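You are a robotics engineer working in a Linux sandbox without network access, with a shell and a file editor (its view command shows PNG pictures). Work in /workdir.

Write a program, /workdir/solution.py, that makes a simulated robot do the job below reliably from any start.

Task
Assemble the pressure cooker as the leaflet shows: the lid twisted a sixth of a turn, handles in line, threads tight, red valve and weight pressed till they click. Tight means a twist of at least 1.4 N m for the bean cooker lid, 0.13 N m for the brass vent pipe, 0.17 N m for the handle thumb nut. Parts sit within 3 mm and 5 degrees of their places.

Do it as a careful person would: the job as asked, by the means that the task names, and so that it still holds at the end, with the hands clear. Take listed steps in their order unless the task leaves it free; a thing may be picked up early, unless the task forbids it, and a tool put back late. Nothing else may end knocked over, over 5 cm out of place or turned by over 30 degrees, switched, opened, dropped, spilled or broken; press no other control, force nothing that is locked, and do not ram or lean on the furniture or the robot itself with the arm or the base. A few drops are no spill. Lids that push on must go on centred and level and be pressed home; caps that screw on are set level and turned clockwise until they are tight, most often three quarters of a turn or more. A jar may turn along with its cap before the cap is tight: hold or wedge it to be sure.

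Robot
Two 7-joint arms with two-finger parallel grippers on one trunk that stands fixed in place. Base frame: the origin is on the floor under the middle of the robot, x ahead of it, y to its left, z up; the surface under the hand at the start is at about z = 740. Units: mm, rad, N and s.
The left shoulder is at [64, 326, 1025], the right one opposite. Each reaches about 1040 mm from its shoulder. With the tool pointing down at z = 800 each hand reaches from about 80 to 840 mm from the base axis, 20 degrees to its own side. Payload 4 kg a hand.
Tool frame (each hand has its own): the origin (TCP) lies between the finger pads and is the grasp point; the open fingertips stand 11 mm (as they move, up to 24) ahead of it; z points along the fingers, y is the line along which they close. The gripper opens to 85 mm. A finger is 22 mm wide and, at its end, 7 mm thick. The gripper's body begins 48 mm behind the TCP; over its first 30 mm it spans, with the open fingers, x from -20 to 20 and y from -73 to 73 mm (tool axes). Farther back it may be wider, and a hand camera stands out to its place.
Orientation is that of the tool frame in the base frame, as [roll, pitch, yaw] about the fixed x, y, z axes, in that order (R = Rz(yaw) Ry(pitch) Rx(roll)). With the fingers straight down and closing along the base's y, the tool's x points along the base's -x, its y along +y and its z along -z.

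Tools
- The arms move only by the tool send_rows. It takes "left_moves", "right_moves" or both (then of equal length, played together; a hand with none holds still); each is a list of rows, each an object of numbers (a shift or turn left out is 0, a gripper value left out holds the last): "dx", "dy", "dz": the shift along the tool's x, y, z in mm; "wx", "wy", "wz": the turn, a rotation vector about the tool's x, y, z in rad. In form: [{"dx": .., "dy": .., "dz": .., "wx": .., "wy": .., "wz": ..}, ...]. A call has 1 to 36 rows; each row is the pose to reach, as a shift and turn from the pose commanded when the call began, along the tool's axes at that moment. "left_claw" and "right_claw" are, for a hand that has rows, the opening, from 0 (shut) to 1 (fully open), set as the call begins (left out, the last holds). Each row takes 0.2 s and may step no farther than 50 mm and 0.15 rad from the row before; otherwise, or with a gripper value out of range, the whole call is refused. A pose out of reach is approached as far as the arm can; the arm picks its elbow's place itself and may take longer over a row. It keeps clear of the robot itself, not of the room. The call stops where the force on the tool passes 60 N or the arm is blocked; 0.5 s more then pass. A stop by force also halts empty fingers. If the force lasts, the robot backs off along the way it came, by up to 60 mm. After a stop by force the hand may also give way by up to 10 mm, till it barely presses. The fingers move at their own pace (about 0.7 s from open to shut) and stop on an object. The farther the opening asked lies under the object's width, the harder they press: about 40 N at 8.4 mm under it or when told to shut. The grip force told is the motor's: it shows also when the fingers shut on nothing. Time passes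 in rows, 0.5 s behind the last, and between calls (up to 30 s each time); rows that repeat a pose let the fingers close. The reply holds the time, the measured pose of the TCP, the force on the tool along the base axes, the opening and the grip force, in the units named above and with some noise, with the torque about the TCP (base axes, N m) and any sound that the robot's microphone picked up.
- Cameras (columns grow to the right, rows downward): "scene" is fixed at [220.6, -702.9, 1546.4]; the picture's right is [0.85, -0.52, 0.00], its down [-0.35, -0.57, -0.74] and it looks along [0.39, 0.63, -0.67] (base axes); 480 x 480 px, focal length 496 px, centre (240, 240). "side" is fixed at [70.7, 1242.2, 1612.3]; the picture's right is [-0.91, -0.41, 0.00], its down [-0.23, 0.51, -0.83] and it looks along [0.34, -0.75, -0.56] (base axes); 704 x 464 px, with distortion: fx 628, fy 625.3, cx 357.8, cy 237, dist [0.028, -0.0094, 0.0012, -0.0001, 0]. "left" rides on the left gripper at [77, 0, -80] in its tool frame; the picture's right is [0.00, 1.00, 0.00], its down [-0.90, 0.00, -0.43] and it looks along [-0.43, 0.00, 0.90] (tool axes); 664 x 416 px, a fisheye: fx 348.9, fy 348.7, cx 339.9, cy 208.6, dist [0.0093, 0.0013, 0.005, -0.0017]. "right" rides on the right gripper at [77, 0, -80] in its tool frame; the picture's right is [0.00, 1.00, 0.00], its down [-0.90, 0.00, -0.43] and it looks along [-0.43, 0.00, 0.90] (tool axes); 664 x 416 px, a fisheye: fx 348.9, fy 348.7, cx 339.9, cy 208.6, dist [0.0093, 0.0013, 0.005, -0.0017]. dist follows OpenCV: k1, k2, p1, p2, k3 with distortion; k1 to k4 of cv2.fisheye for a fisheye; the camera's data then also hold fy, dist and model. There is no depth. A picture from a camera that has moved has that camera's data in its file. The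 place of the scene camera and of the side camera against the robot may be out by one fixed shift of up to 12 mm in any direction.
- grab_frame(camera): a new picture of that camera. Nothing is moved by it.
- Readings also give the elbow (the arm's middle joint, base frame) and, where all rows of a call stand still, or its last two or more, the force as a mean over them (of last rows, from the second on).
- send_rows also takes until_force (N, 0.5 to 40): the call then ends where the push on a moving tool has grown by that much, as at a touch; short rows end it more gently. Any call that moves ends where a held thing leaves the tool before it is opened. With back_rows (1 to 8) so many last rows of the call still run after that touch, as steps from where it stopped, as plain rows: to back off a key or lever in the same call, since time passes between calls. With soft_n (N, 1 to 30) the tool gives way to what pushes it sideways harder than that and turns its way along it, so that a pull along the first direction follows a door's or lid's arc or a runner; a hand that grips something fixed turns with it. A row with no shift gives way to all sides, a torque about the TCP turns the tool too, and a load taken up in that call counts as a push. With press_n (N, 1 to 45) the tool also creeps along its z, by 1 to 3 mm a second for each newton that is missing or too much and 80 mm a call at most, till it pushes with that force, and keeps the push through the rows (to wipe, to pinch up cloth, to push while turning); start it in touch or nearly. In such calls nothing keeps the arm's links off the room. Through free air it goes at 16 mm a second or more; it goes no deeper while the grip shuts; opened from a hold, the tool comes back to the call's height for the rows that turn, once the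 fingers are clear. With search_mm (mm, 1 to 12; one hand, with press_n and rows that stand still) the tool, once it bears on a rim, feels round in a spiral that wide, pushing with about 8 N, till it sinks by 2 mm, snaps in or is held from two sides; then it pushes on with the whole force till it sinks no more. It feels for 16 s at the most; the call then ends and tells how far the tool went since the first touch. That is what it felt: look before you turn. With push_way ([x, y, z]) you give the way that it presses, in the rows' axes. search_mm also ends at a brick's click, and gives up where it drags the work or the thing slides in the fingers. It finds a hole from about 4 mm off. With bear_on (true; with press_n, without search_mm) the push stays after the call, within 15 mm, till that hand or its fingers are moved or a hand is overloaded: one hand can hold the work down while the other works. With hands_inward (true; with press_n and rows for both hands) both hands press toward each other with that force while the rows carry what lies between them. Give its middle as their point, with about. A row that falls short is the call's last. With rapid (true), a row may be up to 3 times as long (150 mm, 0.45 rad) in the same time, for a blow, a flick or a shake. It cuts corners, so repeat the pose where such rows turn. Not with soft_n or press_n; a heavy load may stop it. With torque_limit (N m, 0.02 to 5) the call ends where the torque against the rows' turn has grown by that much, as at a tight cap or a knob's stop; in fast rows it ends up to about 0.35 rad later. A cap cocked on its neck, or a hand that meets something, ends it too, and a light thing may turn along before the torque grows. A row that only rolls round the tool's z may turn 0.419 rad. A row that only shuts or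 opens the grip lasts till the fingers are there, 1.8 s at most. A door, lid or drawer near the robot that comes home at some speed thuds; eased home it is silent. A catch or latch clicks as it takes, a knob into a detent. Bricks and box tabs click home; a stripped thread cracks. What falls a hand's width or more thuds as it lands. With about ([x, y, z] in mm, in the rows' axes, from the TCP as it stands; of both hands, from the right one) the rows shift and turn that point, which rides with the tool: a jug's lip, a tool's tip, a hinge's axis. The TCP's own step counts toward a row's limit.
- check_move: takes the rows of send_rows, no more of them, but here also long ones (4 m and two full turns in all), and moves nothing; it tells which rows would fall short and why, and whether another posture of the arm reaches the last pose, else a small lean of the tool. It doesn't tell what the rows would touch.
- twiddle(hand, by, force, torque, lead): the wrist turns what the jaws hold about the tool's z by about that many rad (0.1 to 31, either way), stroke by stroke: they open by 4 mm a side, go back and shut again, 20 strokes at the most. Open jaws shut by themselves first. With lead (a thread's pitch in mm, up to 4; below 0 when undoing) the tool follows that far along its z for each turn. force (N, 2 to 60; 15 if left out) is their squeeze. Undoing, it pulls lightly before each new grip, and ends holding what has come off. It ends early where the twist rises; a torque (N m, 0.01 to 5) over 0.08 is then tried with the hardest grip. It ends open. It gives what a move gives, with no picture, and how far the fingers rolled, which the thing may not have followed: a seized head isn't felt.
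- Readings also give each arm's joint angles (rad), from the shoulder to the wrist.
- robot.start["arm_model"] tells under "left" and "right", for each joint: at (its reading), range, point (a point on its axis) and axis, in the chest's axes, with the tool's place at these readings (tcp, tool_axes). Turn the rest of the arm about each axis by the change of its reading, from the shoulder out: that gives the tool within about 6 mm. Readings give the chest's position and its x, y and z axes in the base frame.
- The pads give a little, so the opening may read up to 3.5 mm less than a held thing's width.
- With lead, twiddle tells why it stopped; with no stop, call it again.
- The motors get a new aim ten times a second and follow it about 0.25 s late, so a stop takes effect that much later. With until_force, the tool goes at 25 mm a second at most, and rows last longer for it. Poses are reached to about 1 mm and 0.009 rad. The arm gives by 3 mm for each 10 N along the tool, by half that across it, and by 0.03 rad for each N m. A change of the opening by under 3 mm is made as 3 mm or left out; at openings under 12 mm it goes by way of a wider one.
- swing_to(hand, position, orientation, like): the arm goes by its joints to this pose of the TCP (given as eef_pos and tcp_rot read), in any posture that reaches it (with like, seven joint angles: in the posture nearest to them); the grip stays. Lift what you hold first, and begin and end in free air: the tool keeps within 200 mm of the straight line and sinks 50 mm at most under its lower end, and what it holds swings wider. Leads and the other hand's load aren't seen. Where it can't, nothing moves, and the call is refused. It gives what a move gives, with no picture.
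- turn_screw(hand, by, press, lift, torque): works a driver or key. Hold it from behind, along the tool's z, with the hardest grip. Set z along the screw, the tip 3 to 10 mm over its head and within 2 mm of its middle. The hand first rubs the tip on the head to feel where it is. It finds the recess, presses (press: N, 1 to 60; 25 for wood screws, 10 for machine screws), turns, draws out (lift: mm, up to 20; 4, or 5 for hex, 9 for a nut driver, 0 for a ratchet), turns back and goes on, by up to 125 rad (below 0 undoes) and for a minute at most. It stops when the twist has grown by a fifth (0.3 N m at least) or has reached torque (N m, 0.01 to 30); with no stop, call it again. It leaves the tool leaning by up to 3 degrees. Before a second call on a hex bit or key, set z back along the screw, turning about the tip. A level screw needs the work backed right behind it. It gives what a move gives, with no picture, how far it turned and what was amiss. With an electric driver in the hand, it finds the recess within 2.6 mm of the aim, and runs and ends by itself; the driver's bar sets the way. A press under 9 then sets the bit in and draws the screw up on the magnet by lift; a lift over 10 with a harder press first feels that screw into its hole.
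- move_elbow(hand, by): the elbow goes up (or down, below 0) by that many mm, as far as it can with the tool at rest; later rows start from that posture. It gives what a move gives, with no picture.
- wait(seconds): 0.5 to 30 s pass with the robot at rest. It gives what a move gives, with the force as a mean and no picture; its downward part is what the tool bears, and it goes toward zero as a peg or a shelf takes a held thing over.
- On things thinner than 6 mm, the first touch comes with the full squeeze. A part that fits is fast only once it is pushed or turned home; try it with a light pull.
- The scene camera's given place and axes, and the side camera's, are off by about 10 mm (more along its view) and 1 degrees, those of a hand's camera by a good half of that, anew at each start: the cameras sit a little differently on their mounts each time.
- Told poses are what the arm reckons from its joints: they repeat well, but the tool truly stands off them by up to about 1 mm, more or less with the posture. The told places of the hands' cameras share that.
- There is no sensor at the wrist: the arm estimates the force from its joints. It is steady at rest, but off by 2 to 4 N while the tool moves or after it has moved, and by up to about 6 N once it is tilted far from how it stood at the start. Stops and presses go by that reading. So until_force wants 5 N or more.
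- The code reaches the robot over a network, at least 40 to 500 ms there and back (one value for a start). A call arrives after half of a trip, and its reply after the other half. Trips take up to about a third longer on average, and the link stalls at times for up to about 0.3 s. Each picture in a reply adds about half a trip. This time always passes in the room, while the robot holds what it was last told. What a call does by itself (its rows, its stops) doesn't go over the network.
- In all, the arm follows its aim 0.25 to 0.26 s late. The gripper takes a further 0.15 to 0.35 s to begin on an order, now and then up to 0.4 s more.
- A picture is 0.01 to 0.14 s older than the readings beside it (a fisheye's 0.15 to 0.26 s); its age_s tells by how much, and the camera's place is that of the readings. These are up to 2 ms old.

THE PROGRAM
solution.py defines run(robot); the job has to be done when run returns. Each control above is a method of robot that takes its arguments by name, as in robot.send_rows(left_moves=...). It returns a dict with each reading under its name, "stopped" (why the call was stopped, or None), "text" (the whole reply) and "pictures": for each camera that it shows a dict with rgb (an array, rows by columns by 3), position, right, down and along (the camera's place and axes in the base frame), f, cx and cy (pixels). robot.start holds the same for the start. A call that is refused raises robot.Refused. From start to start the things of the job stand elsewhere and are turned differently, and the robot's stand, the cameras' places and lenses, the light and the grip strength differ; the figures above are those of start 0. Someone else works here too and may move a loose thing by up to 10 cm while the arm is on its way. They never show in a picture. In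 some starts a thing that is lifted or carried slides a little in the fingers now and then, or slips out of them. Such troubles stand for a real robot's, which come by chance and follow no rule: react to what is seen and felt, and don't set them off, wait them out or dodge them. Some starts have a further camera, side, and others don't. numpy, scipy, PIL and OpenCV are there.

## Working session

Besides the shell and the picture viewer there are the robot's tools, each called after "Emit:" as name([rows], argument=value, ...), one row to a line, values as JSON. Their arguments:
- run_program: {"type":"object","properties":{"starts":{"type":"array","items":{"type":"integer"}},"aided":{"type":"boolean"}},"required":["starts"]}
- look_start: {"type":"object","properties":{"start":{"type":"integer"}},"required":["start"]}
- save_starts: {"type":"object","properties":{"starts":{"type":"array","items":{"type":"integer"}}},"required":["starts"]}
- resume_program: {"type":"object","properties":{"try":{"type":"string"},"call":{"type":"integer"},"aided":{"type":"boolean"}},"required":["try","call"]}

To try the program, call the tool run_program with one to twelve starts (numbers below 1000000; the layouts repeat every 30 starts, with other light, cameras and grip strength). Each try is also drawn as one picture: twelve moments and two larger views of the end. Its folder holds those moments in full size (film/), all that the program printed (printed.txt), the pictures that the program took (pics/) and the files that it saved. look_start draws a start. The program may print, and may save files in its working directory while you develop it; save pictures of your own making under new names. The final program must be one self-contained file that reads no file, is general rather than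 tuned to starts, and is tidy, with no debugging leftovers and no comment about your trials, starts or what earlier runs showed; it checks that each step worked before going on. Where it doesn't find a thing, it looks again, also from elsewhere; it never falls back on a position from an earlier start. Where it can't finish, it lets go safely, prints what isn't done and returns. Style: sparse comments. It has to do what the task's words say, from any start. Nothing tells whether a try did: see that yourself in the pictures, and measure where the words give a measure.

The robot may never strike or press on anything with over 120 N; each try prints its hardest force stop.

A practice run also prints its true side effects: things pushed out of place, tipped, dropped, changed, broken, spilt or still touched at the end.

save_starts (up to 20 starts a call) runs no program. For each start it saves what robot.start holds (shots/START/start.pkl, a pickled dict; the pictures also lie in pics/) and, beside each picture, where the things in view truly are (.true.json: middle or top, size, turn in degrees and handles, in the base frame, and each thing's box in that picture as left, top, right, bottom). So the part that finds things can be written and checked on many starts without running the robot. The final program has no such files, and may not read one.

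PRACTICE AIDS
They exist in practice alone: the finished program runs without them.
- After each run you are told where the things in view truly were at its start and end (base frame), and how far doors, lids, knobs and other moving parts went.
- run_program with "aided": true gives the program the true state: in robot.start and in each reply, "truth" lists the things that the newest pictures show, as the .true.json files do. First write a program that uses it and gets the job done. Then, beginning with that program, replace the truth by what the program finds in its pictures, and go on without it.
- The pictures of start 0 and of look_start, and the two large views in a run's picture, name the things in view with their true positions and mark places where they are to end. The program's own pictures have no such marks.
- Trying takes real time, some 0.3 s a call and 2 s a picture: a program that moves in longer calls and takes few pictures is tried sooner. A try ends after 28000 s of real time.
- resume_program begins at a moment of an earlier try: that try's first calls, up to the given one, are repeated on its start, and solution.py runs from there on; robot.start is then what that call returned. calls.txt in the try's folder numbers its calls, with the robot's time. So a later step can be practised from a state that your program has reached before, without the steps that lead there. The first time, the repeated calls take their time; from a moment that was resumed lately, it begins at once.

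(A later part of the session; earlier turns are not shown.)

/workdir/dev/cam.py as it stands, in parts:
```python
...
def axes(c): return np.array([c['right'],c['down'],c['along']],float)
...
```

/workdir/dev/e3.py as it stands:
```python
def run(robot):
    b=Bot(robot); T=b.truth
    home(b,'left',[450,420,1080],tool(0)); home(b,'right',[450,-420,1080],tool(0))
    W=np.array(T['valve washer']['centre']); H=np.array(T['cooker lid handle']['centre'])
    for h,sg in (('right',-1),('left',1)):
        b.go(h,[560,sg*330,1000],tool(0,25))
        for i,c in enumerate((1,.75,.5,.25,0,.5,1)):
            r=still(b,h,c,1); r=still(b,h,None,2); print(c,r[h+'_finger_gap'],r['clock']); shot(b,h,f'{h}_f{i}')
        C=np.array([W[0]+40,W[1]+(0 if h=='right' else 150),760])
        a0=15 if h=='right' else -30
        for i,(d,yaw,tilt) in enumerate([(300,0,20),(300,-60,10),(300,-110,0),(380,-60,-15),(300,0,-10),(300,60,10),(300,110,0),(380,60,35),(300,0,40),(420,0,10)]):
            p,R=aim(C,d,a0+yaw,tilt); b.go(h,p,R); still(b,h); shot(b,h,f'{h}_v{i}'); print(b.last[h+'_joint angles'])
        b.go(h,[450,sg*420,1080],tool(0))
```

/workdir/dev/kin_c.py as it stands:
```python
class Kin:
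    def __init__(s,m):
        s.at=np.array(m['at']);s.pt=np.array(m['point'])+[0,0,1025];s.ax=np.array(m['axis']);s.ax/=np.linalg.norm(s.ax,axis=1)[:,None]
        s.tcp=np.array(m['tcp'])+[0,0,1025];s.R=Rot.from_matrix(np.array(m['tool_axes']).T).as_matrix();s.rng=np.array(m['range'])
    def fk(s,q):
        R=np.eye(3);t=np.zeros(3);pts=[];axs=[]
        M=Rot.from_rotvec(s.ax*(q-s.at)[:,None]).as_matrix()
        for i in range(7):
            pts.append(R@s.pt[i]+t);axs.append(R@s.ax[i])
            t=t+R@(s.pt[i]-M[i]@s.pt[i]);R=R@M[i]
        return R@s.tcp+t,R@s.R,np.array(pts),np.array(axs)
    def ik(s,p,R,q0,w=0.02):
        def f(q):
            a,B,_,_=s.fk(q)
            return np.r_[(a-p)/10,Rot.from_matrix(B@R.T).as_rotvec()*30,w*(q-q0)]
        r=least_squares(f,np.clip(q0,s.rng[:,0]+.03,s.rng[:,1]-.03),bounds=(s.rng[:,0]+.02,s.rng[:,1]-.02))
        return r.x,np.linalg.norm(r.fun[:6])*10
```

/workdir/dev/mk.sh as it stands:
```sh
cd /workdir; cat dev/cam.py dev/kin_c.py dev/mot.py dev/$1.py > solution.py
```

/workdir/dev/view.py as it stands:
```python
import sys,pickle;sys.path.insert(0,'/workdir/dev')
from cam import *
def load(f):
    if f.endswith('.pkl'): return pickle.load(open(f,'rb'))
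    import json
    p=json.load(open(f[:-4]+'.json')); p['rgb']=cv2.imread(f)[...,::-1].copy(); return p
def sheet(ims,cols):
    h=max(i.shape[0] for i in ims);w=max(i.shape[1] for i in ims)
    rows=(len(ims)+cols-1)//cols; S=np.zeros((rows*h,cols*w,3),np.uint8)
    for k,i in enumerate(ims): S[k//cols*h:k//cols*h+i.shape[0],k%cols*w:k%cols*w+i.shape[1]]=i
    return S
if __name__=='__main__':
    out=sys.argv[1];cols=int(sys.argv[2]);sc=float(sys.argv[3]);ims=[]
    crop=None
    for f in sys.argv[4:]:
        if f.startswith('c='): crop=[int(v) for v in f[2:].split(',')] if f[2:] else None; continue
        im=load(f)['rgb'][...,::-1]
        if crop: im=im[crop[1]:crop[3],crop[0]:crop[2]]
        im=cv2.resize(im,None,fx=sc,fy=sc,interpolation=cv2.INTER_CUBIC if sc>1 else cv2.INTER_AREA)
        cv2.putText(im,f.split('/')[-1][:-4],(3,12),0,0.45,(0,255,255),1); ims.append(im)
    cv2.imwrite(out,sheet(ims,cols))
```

Emit:
run_program(starts=[0,1,4,7], aided=true)

```text
start 0: the program crashed; ended at 19 s after 6 calls; force stops 0; side effects: none; picture: runs/007_start0/film.png
truly, at the start (base frame, mm): bean cooker pot middle [642.0, 86.0, 801.0], turned -82.0 degrees; cooker sealing ring middle [673.0, -304.0, 745.0], turned 55.0 degrees; cooker lid handle middle [444.0, 255.0, 749.0], turned 78.0 degrees; valve washer middle [437.0, -97.0, 759.0], turned -87.0 degrees; bean cooker lid middle [648.0, 481.0, 773.0], turned -107.0 degrees; handle thumb nut middle [467.0, -173.0, 756.0], turned -87.0 degrees; red safety valve middle [585.0, -384.0, 750.0], turned 62.0 degrees; brass vent pipe middle [700.0, -346.0, 749.0], turned 47.0 degrees; valve weight middle [642.0, -290.0, 759.0], turned 2.0 degrees; valve board middle [440.0, -152.0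, 753.0], turned -87.0 degrees
truly, at the end (base frame, mm): bean cooker pot middle [642.0, 86.0, 801.0], turned -82.0 degrees; cooker sealing ring middle [673.0, -304.0, 745.0], turned 55.0 degrees; cooker lid handle middle [444.0, 255.0, 749.0], turned 78.0 degrees; valve washer middle [437.0, -97.0, 759.0], turned -87.0 degrees; bean cooker lid middle [648.0, 481.0, 773.0], turned -107.0 degrees; handle thumb nut middle [467.0, -173.0, 756.0], turned -87.0 degrees; red safety valve middle [585.0, -384.0, 750.0], turned 62.0 degrees; brass vent pipe middle [700.0, -346.0, 749.0], turned 47.0 degrees; valve weight middle [642.0, -290.0, 759.0], turned 2.0 degrees; valve board middle [440.0, -152.0, 753.0], turned -87.0 degrees
home left [-0.26  0.22 -0.04  1.5   0.01  1.42  0.22] 0.00010575110426396978 [-0.248, 0.215, -0.021, 1.504, 0.005, 1.422, 0.23] [449.7, 419.9, 1079.9] 7.4
home right [-0.26  0.22 -0.04  1.5   0.01  1.42  0.22] 0.00010591036890436134 [-0.288, 0.216, -0.075, 1.504, 0.017, 1.422, 0.211] [449.9, -419.9, 1079.5] 14.8
go right [ 560 -330 1000] -> [560.1, -329.3, 1000.9] [-3.141, -0.436, 0.005] F [-1.0, 0.9, -0.1] gap 85.3 None []
1 85.3 18.4
Traceback (most recent call last):
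  File "solution.py", line 115, in run
    r=still(b,h,c,1); r=still(b,h,None,2); print(c,r[h+'_finger_gap'],r['clock']); shot(b,h,f'{h}_f{i}')
                                                                                   ~~~~^^^^^^^^^^^^^^^^^
  File "solution.py", line 106, in shot
    pickle.dump(dict(p,truth=list(b.truth.values()),pose=b.pose(h),gap=rep[h+'_finger_gap'],q=rep[h+'_joint angles']),open(name+'.pkl','wb'))
                                                                       ~~~^^^^^^^^^^^^^^^^^
KeyError: 'right_finger_gap'

start 1: the program crashed; ended at 18 s after 6 calls; force stops 0; side effects: none; picture: runs/007_start1/film.png
truly, at the start (base frame, mm): bean cooker pot middle [689.0, 6.0, 801.0], turned -97.0 degrees; cooker sealing ring middle [686.0, -366.0, 745.0], turned -81.0 degrees; cooker lid handle middle [505.0, 169.0, 749.0], turned 98.0 degrees; valve washer middle [490.0, -134.0, 759.0], turned -87.0 degrees; bean cooker lid middle [777.0, 425.0, 773.0], turned 40.0 degrees; handle thumb nut middle [471.0, -318.0, 756.0], turned 161.0 degrees; red safety valve middle [639.0, -381.0, 750.0], turned -104.0 degrees; brass vent pipe middle [700.0, -401.0, 749.0], turned 3.0 degrees; valve weight middle [627.0, -491.0, 756.0], turned 156.0 degrees; valve board middle [494.0, -189.0, 753.0], turned -87.0 degrees
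truly, at the end (base frame, mm): bean cooker pot middle [689.0, 6.0, 801.0], turned -97.0 degrees; cooker sealing ring middle [686.0, -366.0, 745.0], turned -81.0 degrees; cooker lid handle middle [505.0, 169.0, 749.0], turned 98.0 degrees; valve washer middle [490.0, -134.0, 759.0], turned -87.0 degrees; bean cooker lid middle [777.0, 425.0, 773.0], turned 40.0 degrees; handle thumb nut middle [471.0, -318.0, 756.0], turned 161.0 degrees; red safety valve middle [639.0, -381.0, 750.0], turned -104.0 degrees; brass vent pipe middle [700.0, -401.0, 749.0], turned 3.0 degrees; valve weight middle [627.0, -491.0, 756.0], turned 156.0 degrees; valve board middle [494.0, -189.0, 753.0], turned -87.0 degrees
home left [-0.26  0.22 -0.04  1.5   0.01  1.42  0.22] 0.00010580869417024458 [-0.227, 0.213, 0.005, 1.506, -0.003, 1.422, 0.234] [450.1, 419.5, 1080.3] 7.4
home right [-0.26  0.22 -0.04  1.5   0.01  1.42  0.22] 0.00010583965297877172 [-0.291, 0.22, -0.077, 1.497, 0.017, 1.428, 0.215] [450.1, -420.2, 1080.1] 14.6
go right [ 560 -330 1000] -> [560.3, -329.9, 1000.4] [-3.142, -0.438, -0.004] F [-0.6, -1.1, 0.4] gap 85.3 None []
1 85.3 17.9
Traceback (most recent call last):
  File "solution.py", line 115, in run
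    r=still(b,h,c,1); r=still(b,h,None,2); print(c,r[h+'_finger_gap'],r['clock']); shot(b,h,f'{h}_f{i}')
                                                                                   ~~~~^^^^^^^^^^^^^^^^^
  File "solution.py", line 106, in shot
    pickle.dump(dict(p,truth=list(b.truth.values()),pose=b.pose(h),gap=rep[h+'_finger_gap'],q=rep[h+'_joint angles']),open(name+'.pkl','wb'))
                                                                       ~~~^^^^^^^^^^^^^^^^^
KeyError: 'right_finger_gap'

start 4: the program crashed; ended at 19 s after 6 calls; force stops 0; side effects: none; picture: runs/007_start4/film.png
truly, at the start (base frame, mm): bean cooker pot middle [600.0, -32.0, 801.0], turned -90.0 degrees; cooker sealing ring middle [707.0, -404.0, 745.0], turned -65.0 degrees; cooker lid handle middle [424.0, 100.0, 749.0], turned -85.0 degrees; valve washer middle [459.0, -220.0, 759.0], turned -93.0 degrees; bean cooker lid middle [651.0, 401.0, 773.0], turned 27.0 degrees; handle thumb nut middle [411.0, -102.0, 746.0], turned -78.0 degrees; red safety valve middle [736.0, -146.0, 750.0], turned -131.0 degrees; brass vent pipe middle [586.0, -402.0, 749.0], turned 163.0 degrees; valve weight middle [401.0, -39.0, 756.0], turned -8.0 degrees; valve board middle [455.0, -275.0, 753.0], turned -93.0 degrees
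truly, at the end (base frame, mm): bean cooker pot middle [600.0, -32.0, 801.0], turned -90.0 degrees; cooker sealing ring middle [707.0, -404.0, 745.0], turned -65.0 degrees; cooker lid handle middle [424.0, 100.0, 749.0], turned -85.0 degrees; valve washer middle [459.0, -220.0, 759.0], turned -93.0 degrees; bean cooker lid middle [651.0, 401.0, 773.0], turned 27.0 degrees; handle thumb nut middle [411.0, -102.0, 746.0], turned -78.0 degrees; red safety valve middle [736.0, -146.0, 750.0], turned -131.0 degrees; brass vent pipe middle [586.0, -402.0, 749.0], turned 163.0 degrees; valve weight middle [401.0, -39.0, 756.0], turned -8.0 degrees; valve board middle [455.0, -275.0, 753.0], turned -93.0 degrees
home left [-0.26  0.22 -0.04  1.5   0.01  1.42  0.22] 0.00010572780203796904 [-0.253, 0.215, -0.028, 1.506, 0.003, 1.421, 0.229] [450.2, 419.9, 1079.8] 7.8
home right [-0.26  0.22 -0.04  1.5   0.01  1.42  0.22] 0.00010569232122266505 [-0.227, 0.215, 0.005, 1.503, -0.002, 1.426, 0.236] [449.9, -420.0, 1080.7] 15.6
go right [ 560 -330 1000] -> [560.9, -329.5, 999.5] [3.141, -0.438, -0.002] F [1.2, -2.9, -1.6] gap 85.1 None []
1 85.1 19.2
Traceback (most recent call last):
  File "solution.py", line 115, in run
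    r=still(b,h,c,1); r=still(b,h,None,2); print(c,r[h+'_finger_gap'],r['clock']); shot(b,h,f'{h}_f{i}')
                                                                                   ~~~~^^^^^^^^^^^^^^^^^
  File "solution.py", line 106, in shot
    pickle.dump(dict(p,truth=list(b.truth.values()),pose=b.pose(h),gap=rep[h+'_finger_gap'],q=rep[h+'_joint angles']),open(name+'.pkl','wb'))
                                                                       ~~~^^^^^^^^^^^^^^^^^
KeyError: 'right_finger_gap'

start 7: the program crashed; ended at 19 s after 6 calls; force stops 0; side effects: none; picture: runs/007_start7/film.png
truly, at the start (base frame, mm): bean cooker pot middle [621.0, 5.0, 801.0], turned -93.0 degrees; cooker sealing ring middle [642.0, -308.0, 745.0], turned -88.0 degrees; cooker lid handle middle [426.0, 226.0, 749.0], turned -87.0 degrees; valve washer middle [465.0, -145.0, 759.0], turned -90.0 degrees; bean cooker lid middle [615.0, 388.0, 773.0], turned 165.0 degrees; handle thumb nut middle [418.0, -344.0, 751.0], turned 5.0 degrees; red safety valve middle [464.0, -25.0, 750.0], turned 119.0 degrees; brass vent pipe middle [540.0, -347.0, 748.0], turned 128.0 degrees; valve weight middle [696.0, -383.0, 766.0], turned -62.0 degrees; valve board middle [465.0, -200.0, 753.0], turned -90.0 degrees
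truly, at the end (base frame, mm): bean cooker pot middle [621.0, 5.0, 801.0], turned -93.0 degrees; cooker sealing ring middle [642.0, -308.0, 745.0], turned -88.0 degrees; cooker lid handle middle [426.0, 226.0, 749.0], turned -87.0 degrees; valve washer middle [465.0, -145.0, 759.0], turned -90.0 degrees; bean cooker lid middle [615.0, 388.0, 773.0], turned 165.0 degrees; handle thumb nut middle [418.0, -344.0, 751.0], turned 5.0 degrees; red safety valve middle [464.0, -25.0, 750.0], turned 119.0 degrees; brass vent pipe middle [540.0, -347.0, 748.0], turned 128.0 degrees; valve weight middle [696.0, -383.0, 766.0], turned -62.0 degrees; valve board middle [465.0, -200.0, 753.0], turned -90.0 degrees
home left [-0.26  0.22 -0.04  1.5   0.01  1.42  0.22] 0.0001057299981459896 [-0.222, 0.211, 0.012, 1.508, -0.005, 1.419, 0.236] [449.6, 419.6, 1080.1] 8.0
home right [-0.26  0.22 -0.04  1.5   0.01  1.42  0.22] 0.00010575321274537634 [-0.25, 0.218, -0.024, 1.501, 0.005, 1.426, 0.223] [450.3, -420.1, 1080.1] 15.4
go right [ 560 -330 1000] -> [560.3, -329.4, 1000.9] [3.137, -0.438, 0.0] F [-1.4, 1.1, 2.1] gap 85.2 None []
1 85.2 18.9
Traceback (most recent call last):
  File "solution.py", line 115, in run
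    r=still(b,h,c,1); r=still(b,h,None,2); print(c,r[h+'_finger_gap'],r['clock']); shot(b,h,f'{h}_f{i}')
                                                                                   ~~~~^^^^^^^^^^^^^^^^^
  File "solution.py", line 106, in shot
    pickle.dump(dict(p,truth=list(b.truth.values()),pose=b.pose(h),gap=rep[h+'_finger_gap'],q=rep[h+'_joint angles']),open(name+'.pkl','wb'))
                                                                       ~~~^^^^^^^^^^^^^^^^^
KeyError: 'right_finger_gap'
```

```bash
cd /workdir; sed -i "s/gap=rep\[h+'_finger_gap'\],q=rep\[h+'_joint angles'\]/gap=b.last[h+'_finger_gap'],q=b.last[h+'_joint angles']/" dev/mot.py; echo "    print('.'*3000)" >> dev/e3.py; sed -i "s/print('.'\*3000)/print(' '*3000)/" dev/e3.py; sh dev/mk.sh e3
```

```text
(no output)
```

Emit:
run_program(starts=[0,1,4,7], aided=true)

```text
start 0: the program ran to its end; ended at 145 s after 108 calls; force stops 0; side effects: none; picture: runs/008_start0/film.png
truly, at the start (base frame, mm): bean cooker pot middle [642.0, 86.0, 801.0], turned -82.0 degrees; cooker sealing ring middle [673.0, -304.0, 745.0], turned 55.0 degrees; cooker lid handle middle [444.0, 255.0, 749.0], turned 78.0 degrees; valve washer middle [437.0, -97.0, 759.0], turned -87.0 degrees; bean cooker lid middle [648.0, 481.0, 773.0], turned -107.0 degrees; handle thumb nut middle [467.0, -173.0, 756.0], turned -87.0 degrees; red safety valve middle [585.0, -384.0, 750.0], turned 62.0 degrees; brass vent pipe middle [700.0, -346.0, 749.0], turned 47.0 degrees; valve weight middle [642.0, -290.0, 759.0], turned 2.0 degrees; valve board middle [440.0, -152.0, 753.0], turned -87.0 degrees
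truly, at the end (base frame, mm): bean cooker pot middle [642.0, 86.0, 801.0], turned -82.0 degrees; cooker sealing ring middle [673.0, -304.0, 745.0], turned 55.0 degrees; cooker lid handle middle [444.0, 255.0, 749.0], turned 78.0 degrees; valve washer middle [437.0, -97.0, 759.0], turned -87.0 degrees; bean cooker lid middle [648.0, 481.0, 773.0], turned -107.0 degrees; handle thumb nut middle [467.0, -173.0, 756.0], turned -87.0 degrees; red safety valve middle [585.0, -384.0, 750.0], turned 62.0 degrees; brass vent pipe middle [700.0, -346.0, 749.0], turned 47.0 degrees; valve weight middle [642.0, -290.0, 759.0], turned 2.0 degrees; valve board middle [440.0, -152.0, 753.0], turned -87.0 degrees

start 1: the program ran to its end; ended at 137 s after 108 calls; force stops 0; side effects: none; picture: runs/008_start1/film.png
truly, at the start (base frame, mm): bean cooker pot middle [689.0, 6.0, 801.0], turned -97.0 degrees; cooker sealing ring middle [686.0, -366.0, 745.0], turned -81.0 degrees; cooker lid handle middle [505.0, 169.0, 749.0], turned 98.0 degrees; valve washer middle [490.0, -134.0, 759.0], turned -87.0 degrees; bean cooker lid middle [777.0, 425.0, 773.0], turned 40.0 degrees; handle thumb nut middle [471.0, -318.0, 756.0], turned 161.0 degrees; red safety valve middle [639.0, -381.0, 750.0], turned -104.0 degrees; brass vent pipe middle [700.0, -401.0, 749.0], turned 3.0 degrees; valve weight middle [627.0, -491.0, 756.0], turned 156.0 degrees; valve board middle [494.0, -189.0, 753.0], turned -87.0 degrees
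truly, at the end (base frame, mm): bean cooker pot middle [689.0, 6.0, 801.0], turned -97.0 degrees; cooker sealing ring middle [686.0, -366.0, 745.0], turned -81.0 degrees; cooker lid handle middle [505.0, 169.0, 749.0], turned 98.0 degrees; valve washer middle [490.0, -134.0, 759.0], turned -87.0 degrees; bean cooker lid middle [777.0, 425.0, 773.0], turned 40.0 degrees; handle thumb nut middle [471.0, -318.0, 756.0], turned 161.0 degrees; red safety valve middle [639.0, -381.0, 750.0], turned -104.0 degrees; brass vent pipe middle [700.0, -401.0, 749.0], turned 3.0 degrees; valve weight middle [627.0, -491.0, 756.0], turned 156.0 degrees; valve board middle [494.0, -189.0, 753.0], turned -87.0 degrees

start 4: the program ran to its end; ended at 139 s after 108 calls; force stops 0; side effects: none; picture: runs/008_start4/film.png
truly, at the start (base frame, mm): bean cooker pot middle [600.0, -32.0, 801.0], turned -90.0 degrees; cooker sealing ring middle [707.0, -404.0, 745.0], turned -65.0 degrees; cooker lid handle middle [424.0, 100.0, 749.0], turned -85.0 degrees; valve washer middle [459.0, -220.0, 759.0], turned -93.0 degrees; bean cooker lid middle [651.0, 401.0, 773.0], turned 27.0 degrees; handle thumb nut middle [411.0, -102.0, 746.0], turned -78.0 degrees; red safety valve middle [736.0, -146.0, 750.0], turned -131.0 degrees; brass vent pipe middle [586.0, -402.0, 749.0], turned 163.0 degrees; valve weight middle [401.0, -39.0, 756.0], turned -8.0 degrees; valve board middle [455.0, -275.0, 753.0], turned -93.0 degrees
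truly, at the end (base frame, mm): bean cooker pot middle [600.0, -32.0, 801.0], turned -90.0 degrees; cooker sealing ring middle [707.0, -404.0, 745.0], turned -65.0 degrees; cooker lid handle middle [424.0, 100.0, 749.0], turned -85.0 degrees; valve washer middle [459.0, -220.0, 759.0], turned -93.0 degrees; bean cooker lid middle [651.0, 401.0, 773.0], turned 27.0 degrees; handle thumb nut middle [411.0, -102.0, 746.0], turned -78.0 degrees; red safety valve middle [736.0, -146.0, 750.0], turned -131.0 degrees; brass vent pipe middle [586.0, -402.0, 749.0], turned 163.0 degrees; valve weight middle [401.0, -39.0, 756.0], turned -8.0 degrees; valve board middle [455.0, -275.0, 753.0], turned -93.0 degrees

start 7: the program ran to its end; ended at 139 s after 108 calls; force stops 0; side effects: none; picture: runs/008_start7/film.png
truly, at the start (base frame, mm): bean cooker pot middle [621.0, 5.0, 801.0], turned -93.0 degrees; cooker sealing ring middle [642.0, -308.0, 745.0], turned -88.0 degrees; cooker lid handle middle [426.0, 226.0, 749.0], turned -87.0 degrees; valve washer middle [465.0, -145.0, 759.0], turned -90.0 degrees; bean cooker lid middle [615.0, 388.0, 773.0], turned 165.0 degrees; handle thumb nut middle [418.0, -344.0, 751.0], turned 5.0 degrees; red safety valve middle [464.0, -25.0, 750.0], turned 119.0 degrees; brass vent pipe middle [540.0, -347.0, 748.0], turned 128.0 degrees; valve weight middle [696.0, -383.0, 766.0], turned -62.0 degrees; valve board middle [465.0, -200.0, 753.0], turned -90.0 degrees
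truly, at the end (base frame, mm): bean cooker pot middle [621.0, 5.0, 801.0], turned -93.0 degrees; cooker sealing ring middle [642.0, -308.0, 745.0], turned -88.0 degrees; cooker lid handle middle [426.0, 226.0, 749.0], turned -87.0 degrees; valve washer middle [465.0, -145.0, 759.0], turned -90.0 degrees; bean cooker lid middle [615.0, 388.0, 773.0], turned 165.0 degrees; handle thumb nut middle [418.0, -344.0, 751.0], turned 5.0 degrees; red safety valve middle [464.0, -25.0, 750.0], turned 119.0 degrees; brass vent pipe middle [540.0, -347.0, 748.0], turned 128.0 degrees; valve weight middle [696.0, -383.0, 766.0], turned -62.0 degrees; valve board middle [465.0, -200.0, 753.0], turned -90.0 degrees
```

```bash
cd /workdir; head -40 runs/008_start0/printed.txt | cut -c1-150; R=runs/008_start0; python3 dev/view.py v/a.png 3 1.4 c=140,230,540,416 $R/right_f{0,1,2,3,4}.pkl runs/008_start7/left_f0.pkl;  python3 dev/view.py v/b.png 4 0.5 $R/right_v{0,1,2,3,4,5,6,7,8,9}.pkl $R/left_v{0,3}.pkl
```

```text
home left [-0.26  0.22 -0.04  1.5   0.01  1.42  0.22] 0.00010575110426396978 [-0.248, 0.215, -0.021, 1.504, 0.005, 1.422, 0.23] [449.7, 419.9, 1079.9]
home right [-0.26  0.22 -0.04  1.5   0.01  1.42  0.22] 0.00010591036890436134 [-0.288, 0.216, -0.075, 1.504, 0.017, 1.422, 0.211] [449.9, -419.9, 1079
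go right [ 560 -330 1000] -> [560.1, -329.3, 1000.9] [-3.141, -0.436, 0.005] F [-1.0, 0.9, -0.1] gap 85.3 None []
1 85.3 18.4
0.75 64.0 21.2
0.5 42.0 24.1
0.25 21.2 26.8
0 0.0 29.4
0.5 42.4 32.3
1 84.8 35.1
go right [ 461.6 -101.1  957.1] -> [461.6, -100.6, 956.6] [3.142, -0.344, 0.262] F [0.9, 1.0, 1.5] gap 84.8 None []
[0.41, 0.269, -0.22, 1.932, 0.291, 0.641, -0.559]
go right [ 490.1 -110.1  956.9] -> [490.8, -109.8, 957.0] [-3.142, -0.176, -0.787] F [0.7, 0.9, -0.4] gap 84.8 None []
[0.606, 0.463, 0.038, 1.571, 0.175, 1.079, -1.44]
go right [ 472.4 -149.2  950.7] -> [472.4, -149.3, 951.5] [-3.14, 0.0, -1.665] F [-0.1, 1.3, 0.6] gap 84.8 None []
[0.552, 0.424, 0.199, 1.642, -0.089, 1.086, -1.988]
go right [ 584.5 -204.5  991.4] -> [584.5, -204.6, 990.1] [-3.141, 0.271, -0.784] F [0.3, 0.4, 0.0] gap 84.8 None []
[0.098, 0.717, -0.033, 1.023, -0.188, 1.567, -0.894]
go right [558.8 -75.1 938.7] -> [558.6, -75.4, 938.2] [3.14, 0.178, 0.262] F [-0.7, 1.3, 0.1] gap 84.8 None []
[0.368, 0.829, -0.199, 0.972, 0.101, 1.524, -0.272]
go right [481.8 -79.1 956.9] -> [482.4, -79.0, 957.4] [3.136, -0.175, 1.314] F [-0.3, 1.3, 1.6] gap 84.8 None []
[0.089, 0.494, -0.546, 1.607, 0.161, 0.979, 0.663]
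go right [447.  -54.1 950.7] -> [446.7, -54.2, 950.4] [3.14, -0.002, 2.184] F [-0.9, 2.3, -0.1] gap 84.8 None []
[0.18, 0.578, -0.702, 1.536, 0.391, 1.169, 1.225]
go right [ 456.4 -173.9 1025.1] -> [456.4, -174.1, 1025.8] [3.137, -0.615, 1.311] F [-0.9, 1.1, 1.5] gap 84.8 None []
[-0.759, 0.305, -0.897, 1.892, -0.44, 0.878, 1.478]
go right [ 397.4 -118.3  939.7] -> [396.9, -118.7, 940.3] [3.138, -0.695, 0.264] F [1.2, 2.1, 1.3] gap 84.8 None []
[1.056, 0.11, 0.251, 2.468, -1.435, -0.319, 0.977]
go right [ 525.9  -83.9 1072.5] -> [525.1, -83.6, 1071.9] [3.141, -0.173, 0.26] F [-0.3, 0.9, 0.7] gap 84.8 None []
[0.391, 0.407, -0.188, 1.283, -3.012, -1.295, 2.819]
go right [ 450 -420 1080] -> [451.0, -419.4, 1079.6] [-3.14, 0.0, 0.0] F [-1.5, 0.9, 0.4] gap 84.8 None []
go left [ 560  330 1000] -> [560.9, 330.8, 1000.3] [-3.142, -0.436, 0.009] F [1.1, -1.9, 1.4] gap 85.3 None []
1 85.3 82.8
0.75 64.5 85.4
0.5 42.4 88.3
0.25 21.2 91.0
0 0.0 93.8
0.5 42.4 96.7
1 85.3 99.6
go left [463.2  61.  957.1] -> [462.5, 62.2, 957.5] [3.141, -0.349, -0.529] F [-0.7, -2.2, 0.6] gap 85.3 None []
```

View /workdir/v/a.png

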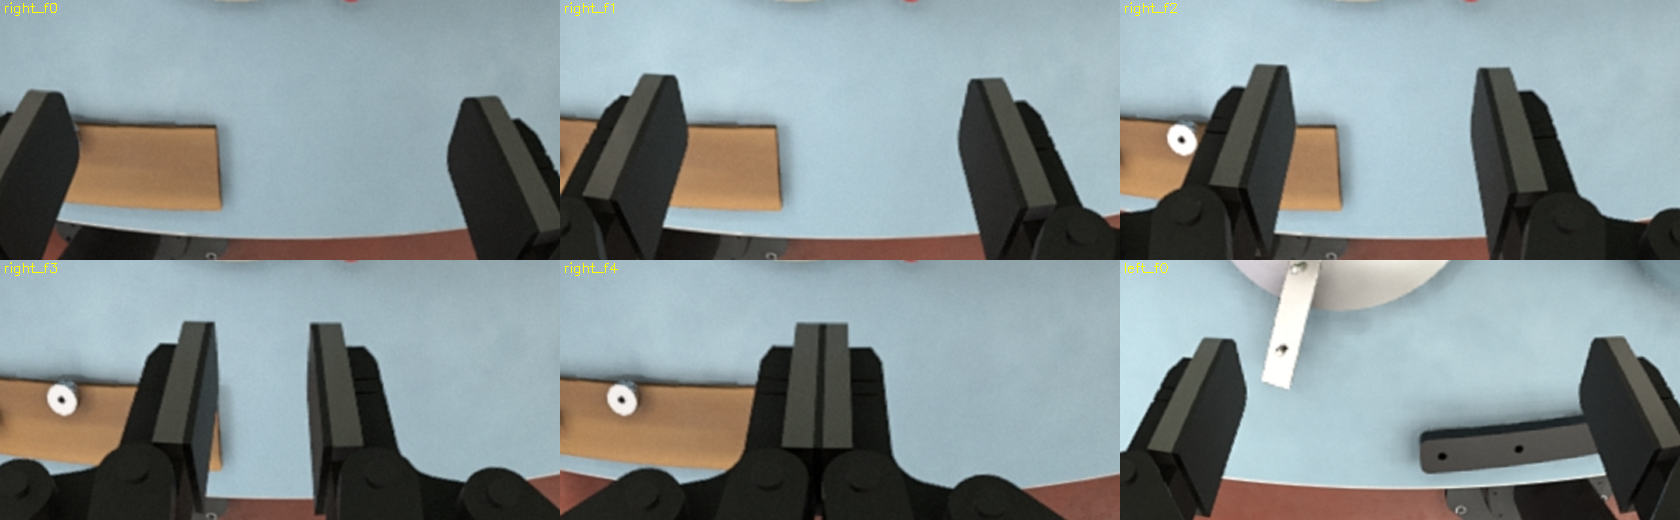

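View /workdir/v/b.png

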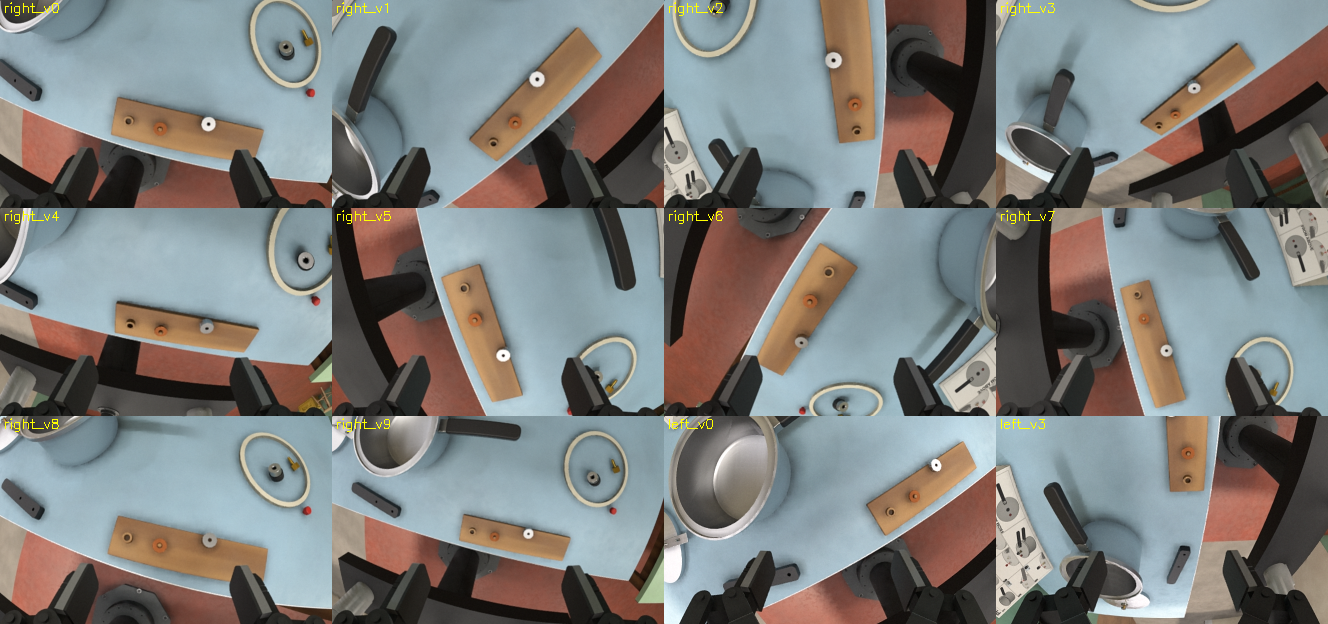

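```bash
cd /workdir; python3 - <<'E'
import sys,pickle,glob;sys.path.insert(0,'dev')
from cam import *
np.set_printoptions(precision=4,suppress=True)
for s in (0,1):
  for h in ('left','right'):
    o=[];A=[]
    for f in glob.glob(f'runs/008_start{s}/{h}_*.pkl'):
        p=pickle.load(open(f,'rb'));t,R=p['pose'];o.append(R.T@(p['position']-t));A.append(axes(p)@R)
    print(np.mean(o,0),np.std(o,0),np.mean(A,0).ravel(),np.std(A,0).max())
E
cat > dev/p1_geom.py <<'E'
import itertools
import math

import cv2
import numpy as np
from scipy import ndimage
from scipy.optimize import least_squares
from scipy.spatial.transform import Rotation

UP = np.array([0.0, 0.0, 1.0])
DEG = math.pi / 180


def unit(v):
    v = np.asarray(v, float)
    return v / (np.linalg.norm(v, axis=-1, keepdims=True) + 1e-12)


def norm(v):
    return float(np.linalg.norm(v))


def wrap(a):
    return (a + math.pi) % (2 * math.pi) - math.pi


def way(yaw):
    return np.array([math.cos(yaw), math.sin(yaw), 0.0])


def heading(v):
    return math.atan2(v[1], v[0])


def at(p, z):
    return np.array([p[0], p[1], z], float)


def turn(vector):
    return Rotation.from_rotvec(np.asarray(vector, float)).as_matrix()


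def turn_of(R):
    return Rotation.from_matrix(R).as_rotvec()


def turn_onto(a, b):
    axis = np.cross(a, b)
    if norm(axis) < 1e-6:
        axis = np.cross(a, [1.0, 0.1, 0.0]) * 1e-6
    return turn(unit(axis) * math.atan2(norm(axis), np.dot(a, b)))


class Pose:
    def __init__(self, p=(0, 0, 0), R=None):
        self.p = np.array(p, float)
        self.R = np.eye(3) if R is None else np.array(R, float)

    def __call__(self, points):
        return np.asarray(points, float) @ self.R.T + self.p

    def __matmul__(self, other):
        return Pose(self(other.p), self.R @ other.R)

    def __add__(self, shift):
        return Pose(self.p + shift, self.R)

    @property
    def inv(self):
        return Pose(-self.R.T @ self.p, self.R.T)

    @property
    def yaw(self):
        return heading(self.R[:, 0])

    @property
    def axis(self):
        return self.R[:, 2]

    @property
    def tilt(self):
        return math.acos(np.clip(self.R[2, 2], -1, 1))

    def turned(self, vector, about=None):
        about = self.p if about is None else about
        R = turn(vector)
        return Pose(about + R @ (self.p - about), R @ self.R)


def level(p, yaw=0.0):
    return Pose(p, turn(UP * yaw))
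E
cat > dev/p2_shape.py <<'E'


# ---------------------------------------------------------------- shapes

class Shape:
    """Convex pieces, for hiding, and samples on their edges and faces, for matching."""

    def __init__(self, spacing=1.5):
        self.spacing, self.pieces, self.rows, self.faces = spacing, [], [], []

    def line(self, a, b, n1, n2, sharp=True):
        count = max(1, round(norm(b - a) / self.spacing))
        for s in (np.arange(count) + 0.5) / count:
            self.rows.append(np.r_[a + (b - a) * s, unit(b - a), n1, n2, sharp, norm(b - a) / count])
        return self

    def loft(self, rings, paint=None, edges=True):
        rings = np.array(rings, float)
        ahead = np.roll(rings, -1, 1)
        sides = unit(np.cross(ahead[:-1] - rings[:-1], rings[1:] - rings[:-1]))
        normals = np.r_[sides.reshape(-1, 3), [-UP, UP]]
        points = np.r_[rings[:-1].reshape(-1, 3), [rings[0, 0], rings[-1, 0]]]
        self.pieces.append((normals, (normals * points).sum(1), rings.reshape(-1, 3)))
        for k, i in np.ndindex(*rings.shape[:2]) if edges else ():
            below, above = sides[k - 1, i] if k else -UP, sides[k, i] if k < len(sides) else UP
            self.line(rings[k, i], ahead[k, i], below, above, below @ above < 0.85)
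            if k < len(sides):
                self.line(rings[k, i], rings[k + 1, i], sides[k, i - 1], above, sides[k, i - 1] @ above < 0.6)
                self.faces.append((paint, (rings[k:k + 2, i] + ahead[k:k + 2, i]).mean(0) / 2, above))
            if k in (0, len(sides)):
                self.faces.append((paint, 0.7 * rings[k, i] + 0.3 * rings[k].mean(0), UP if k else -UP))
        return self

    def outline(self, radius, z, x=0.0, count=None):
        count = count or int(np.clip(2 * math.pi * radius / self.spacing, 20, 96))
        a = (np.arange(count) + 0.5) * 2 * math.pi / count
        return np.c_[np.cos(a), np.sin(a), 0 * a] * radius / math.cos(math.pi / count) + [x, 0, z]

    def round(self, profile, x=0.0, count=None, **more):
        count = count or len(self.outline(max(r for r, _ in profile), 0))
        return self.loft([self.outline(r, z, x, count) for r, z in profile], **more)

    def box(self, xs, ys, zs, **more):
        (x0, x1), (y0, y1) = sorted(xs), sorted(ys)
        return self.loft([[(x0, y0, z), (x1, y0, z), (x1, y1, z), (x0, y1, z)] for z in zs], **more)

    def circle(self, radius, z, x=0.0, facing=UP):
        ring = self.outline(radius, z, x)
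        for a, b in zip(ring, np.roll(ring, -1, 0)):
            self.line(a, b, facing, facing)
        return self

    def hides(self, eye, points, grow=-0.2):
        hidden = np.zeros(len(points), bool)
        for normals, offsets, _ in self.pieces:
            inside = offsets + grow - points @ normals.T
            closing = (eye - points) @ normals.T
            t = inside / np.where(np.abs(closing) < 1e-9, 1e-9, closing)
            hidden |= np.where(closing < 0, t, 0).max(1, initial=0) < np.where(closing >= 0, t, 1).min(1, initial=1)
        return hidden

    def edges(self, eye):
        """The edges seen from a point: places, directions, lengths, and which are outline."""
        rows = self.rows = np.asarray(self.rows)
        sight = unit(eye - rows[:, :3])
        a, b = (sight * rows[:, 6:9]).sum(1), (sight * rows[:, 9:12]).sum(1)
        rim = a * b < 0
        keep = rim | ((rows[:, 12] > 0) & (np.minimum(a, b) > 0.12))
        keep[keep] = ~self.hides(eye, rows[keep, :3])
        return rows[keep, :3], rows[keep, 3:6], rows[keep, 13], rim[keep]

    @property
    def corners(self):
        return np.concatenate([piece[2] for piece in self.pieces])
E
cat > dev/fitdev.py <<'E'
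exec(open('/workdir/dev/p1_geom.py').read()); exec(open('/workdir/dev/p2_shape.py').read())
import pickle,glob,sys
np.set_printoptions(precision=2,suppress=True,linewidth=170)
sys.path.insert(0,'/workdir/dev')
from view import load,sheet
import cam as CAM
E
```

```text
[ 76.6104  -0.532  -78.493 ] [0.3868 0.246  0.1799] [-0.0005  1.     -0.0002 -0.9029 -0.0005 -0.4299 -0.4299  0.      0.9029] 0.0007791415671787005
[ 76.817   -0.4893 -80.1832] [0.473  0.3091 0.1075] [-0.0005  1.     -0.0006 -0.9025 -0.0007 -0.4306 -0.4306  0.0003  0.9025] 0.0006233813385369387
[ 76.2882  -0.4697 -78.4521] [0.5079 0.3615 0.2091] [ 0.0005  1.      0.0004 -0.9027  0.0007 -0.4303 -0.4303 -0.0001  0.9027] 0.0004951150180768475
[ 76.6106  -0.2057 -80.3305] [0.3577 0.3527 0.1675] [ 0.0005  1.     -0.     -0.9028  0.0004 -0.4301 -0.4301  0.0003  0.9028] 0.0005691206331026415
```

```bash
cd /workdir; python3 - <<'E'
import sys,pickle,glob;sys.path.insert(0,'dev')
from cam import *
np.set_printoptions(precision=2,suppress=True,linewidth=150)
for s in (0,4):
  for h in ('left','right'):
    for f in [f'f{i}' for i in (0,3)]+[f'v{i}' for i in range(10)][:10 if s==0 else 3]:
        p=pickle.load(open(f'runs/008_start{s}/{h}_{f}.pkl','rb'));t,R=p['pose'];o=R.T@(p['position']-t)
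        print(s,h,f,o,R@(o-[77,0,-80]),t)
for s in range(0,12):
    d=pickle.load(open(f'shots/{s}/start.pkl','rb'))
    print(s,[Rot.from_euler('xyz',d[h+'_tcp_rot']).as_matrix().T@(d['pictures'][h]['position']-d[h+'_eef_pos']) for h in ('left','right')])
E
```

```text
0 left f0 [ 76.53  -0.51 -78.53] [ 0.19  0.52 -1.53] [560.8 330.4 999.8]
0 left f3 [ 76.53  -0.51 -78.53] [ 0.19  0.52 -1.53] [560.8 330.4 999.8]
0 left v0 [ 76.53  -0.79 -78.46] [ 0.47  0.64 -1.61] [462.9  60.9 957.5]
0 left v1 [ 76.01  -0.52 -78.66] [ 0.51  0.73 -1.49] [477.1  34.5 956.9]
0 left v2 [ 76.11  -0.38 -78.1 ] [ 0.93  0.29 -1.9 ] [436.7  20.2 950.3]
0 left v3 [ 76.63  -0.53 -78.32] [ 0.53  0.79 -1.53] [476.7 -99.2 991.4]
0 left v4 [ 77.11  -0.81 -78.7 ] [ 0.3   0.76 -1.3 ] [550.   10.7 938.2]
0 left v5 [ 77.38  -0.49 -78.32] [ 0.33  0.75 -1.58] [493.3  62.  957.3]
0 left v6 [ 77.54   0.21 -78.5 ] [ 0.31  0.49 -1.5 ] [485.5 104.8 950.3]
0 left v7 [ 76.64  -0.35 -78.13] [ 0.5   0.7  -1.73] [ 408.3   13.2 1025.1]
0 left v8 [ 76.19  -0.96 -78.72] [ 0.66  0.71 -1.51] [405.4  94.  939.2]
0 left v9 [ 76.55  -0.83 -78.77] [ 0.22  0.84 -1.28] [ 521.5   27.1 1072.4]
0 right f0 [ 76.66  -0.69 -80.18] [-0.39  0.69  0.02] [ 559.9 -329.5 1001.2]
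0 right f3 [ 76.66  -0.69 -80.18] [-0.39  0.69  0.02] [ 559.9 -329.5 1001.2]
0 right v0 [ 76.71  -0.6  -80.24] [-0.49  0.49  0.13] [ 461.9 -101.1  956.9]
0 right v1 [ 76.26  -0.28 -80.29] [-0.35  0.75  0.15] [ 490.3 -110.2  956.6]
0 right v2 [ 76.18   0.02 -80.15] [0.05 0.82 0.15] [ 472.5 -149.2  951. ]
0 right v3 [ 76.21   0.01 -80.25] [-0.5   0.48  0.45] [ 584.5 -204.6  990.8]
0 right v4 [ 76.69  -0.64 -80.17] [-0.43  0.54  0.22] [558.5 -75.2 938.4]
0 right v5 [ 77.64  -0.2  -79.93] [-0.02  0.67  0.04] [482.  -78.8 956.6]
0 right v6 [ 77.73   0.11 -80.34] [-0.33  0.66  0.35] [446.9 -54.3 950.3]
0 right v7 [ 77.74  -0.37 -79.95] [-0.2   0.71  0.38] [ 456.4 -174.  1025.6]
0 right v8 [ 77.21  -1.03 -80.15] [-0.2   1.01  0.25] [ 397.4 -118.4  940.1]
0 right v9 [ 76.92  -0.55 -80.36] [-0.28  0.49  0.34] [ 525.6  -84.1 1072.3]
4 left f0 [ 76.19  -1.01 -78.55] [-0.14  1.01 -1.65] [ 560.3  329.9 1000.6]
4 left f3 [ 76.14  -1.01 -78.68] [-0.24  1.01 -1.55] [ 560.3  329.9 1000.6]
4 left v0 [ 75.77  -0.66 -78.83] [-0.32  0.94 -1.52] [485.8 -61.9 956.9]
4 left v1 [ 76.     0.33 -78.4 ] [-0.34  0.7  -1.75] [499.1 -88.3 957. ]
4 left v2 [ 76.54   0.86 -78.45] [-0.2   0.97 -1.54] [ 458.9 -103.6  950.1]
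4 right f0 [ 76.76  -0.5  -80.44] [-0.4   0.5   0.29] [ 560.7 -330.4 1000.1]
4 right f3 [ 76.76  -0.4  -80.44] [-0.4   0.4   0.29] [ 560.7 -330.4 1000. ]
4 right v0 [ 76.34  -0.36 -80.44] [-0.84  0.15  0.19] [ 482.9 -224.9  957.6]
4 right v1 [ 76.63   0.17 -80.49] [-0.44  0.2   0.42] [ 512.3 -232.5  956.7]
4 right v2 [ 77.2    0.54 -80.05] [-0.56 -0.15  0.05] [ 494.5 -272.1  950.7]
0 [array([ 76.34,   0.81, -78.55]), array([ 77.14,   0.77, -80.25])]
1 [array([ 77.36,   1.12, -78.53]), array([ 77.42,   0.11, -80.58])]
2 [array([ 77.76,   0.19, -78.73]), array([ 77.3 ,  -0.32, -80.3 ])]
3 [array([ 76.5,   0.4, -78.8]), array([ 76.84,   0.66, -80.45])]
4 [array([ 76.74,   1.12, -78.75]), array([ 77.5 ,   0.42, -80.6 ])]
5 [array([ 77.8 ,  -0.13, -78.4 ]), array([ 76.3 ,  -0.65, -78.4 ])]
6 [array([ 76.1 ,  -0.48, -78.4 ]), array([ 76.  ,   0.43, -80.1 ])]
7 [array([ 76.2 ,   0.35, -78.1 ]), array([ 76.9 ,   0.98, -80.5 ])]
8 [array([ 76.3 ,  -0.01, -78.3 ]), array([ 76.5,   0.4, -80.4])]
9 [array([ 76.2 ,  -0.16, -78.2 ]), array([ 76.6 ,   0.55, -80.1 ])]
10 [array([ 77.74,   0.08, -78.36]), array([ 77.6,  -0.4, -80.2])]
11 [array([ 76.2 ,   0.41, -78.6 ]), array([ 76.74,   0.83, -80.45])]
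```

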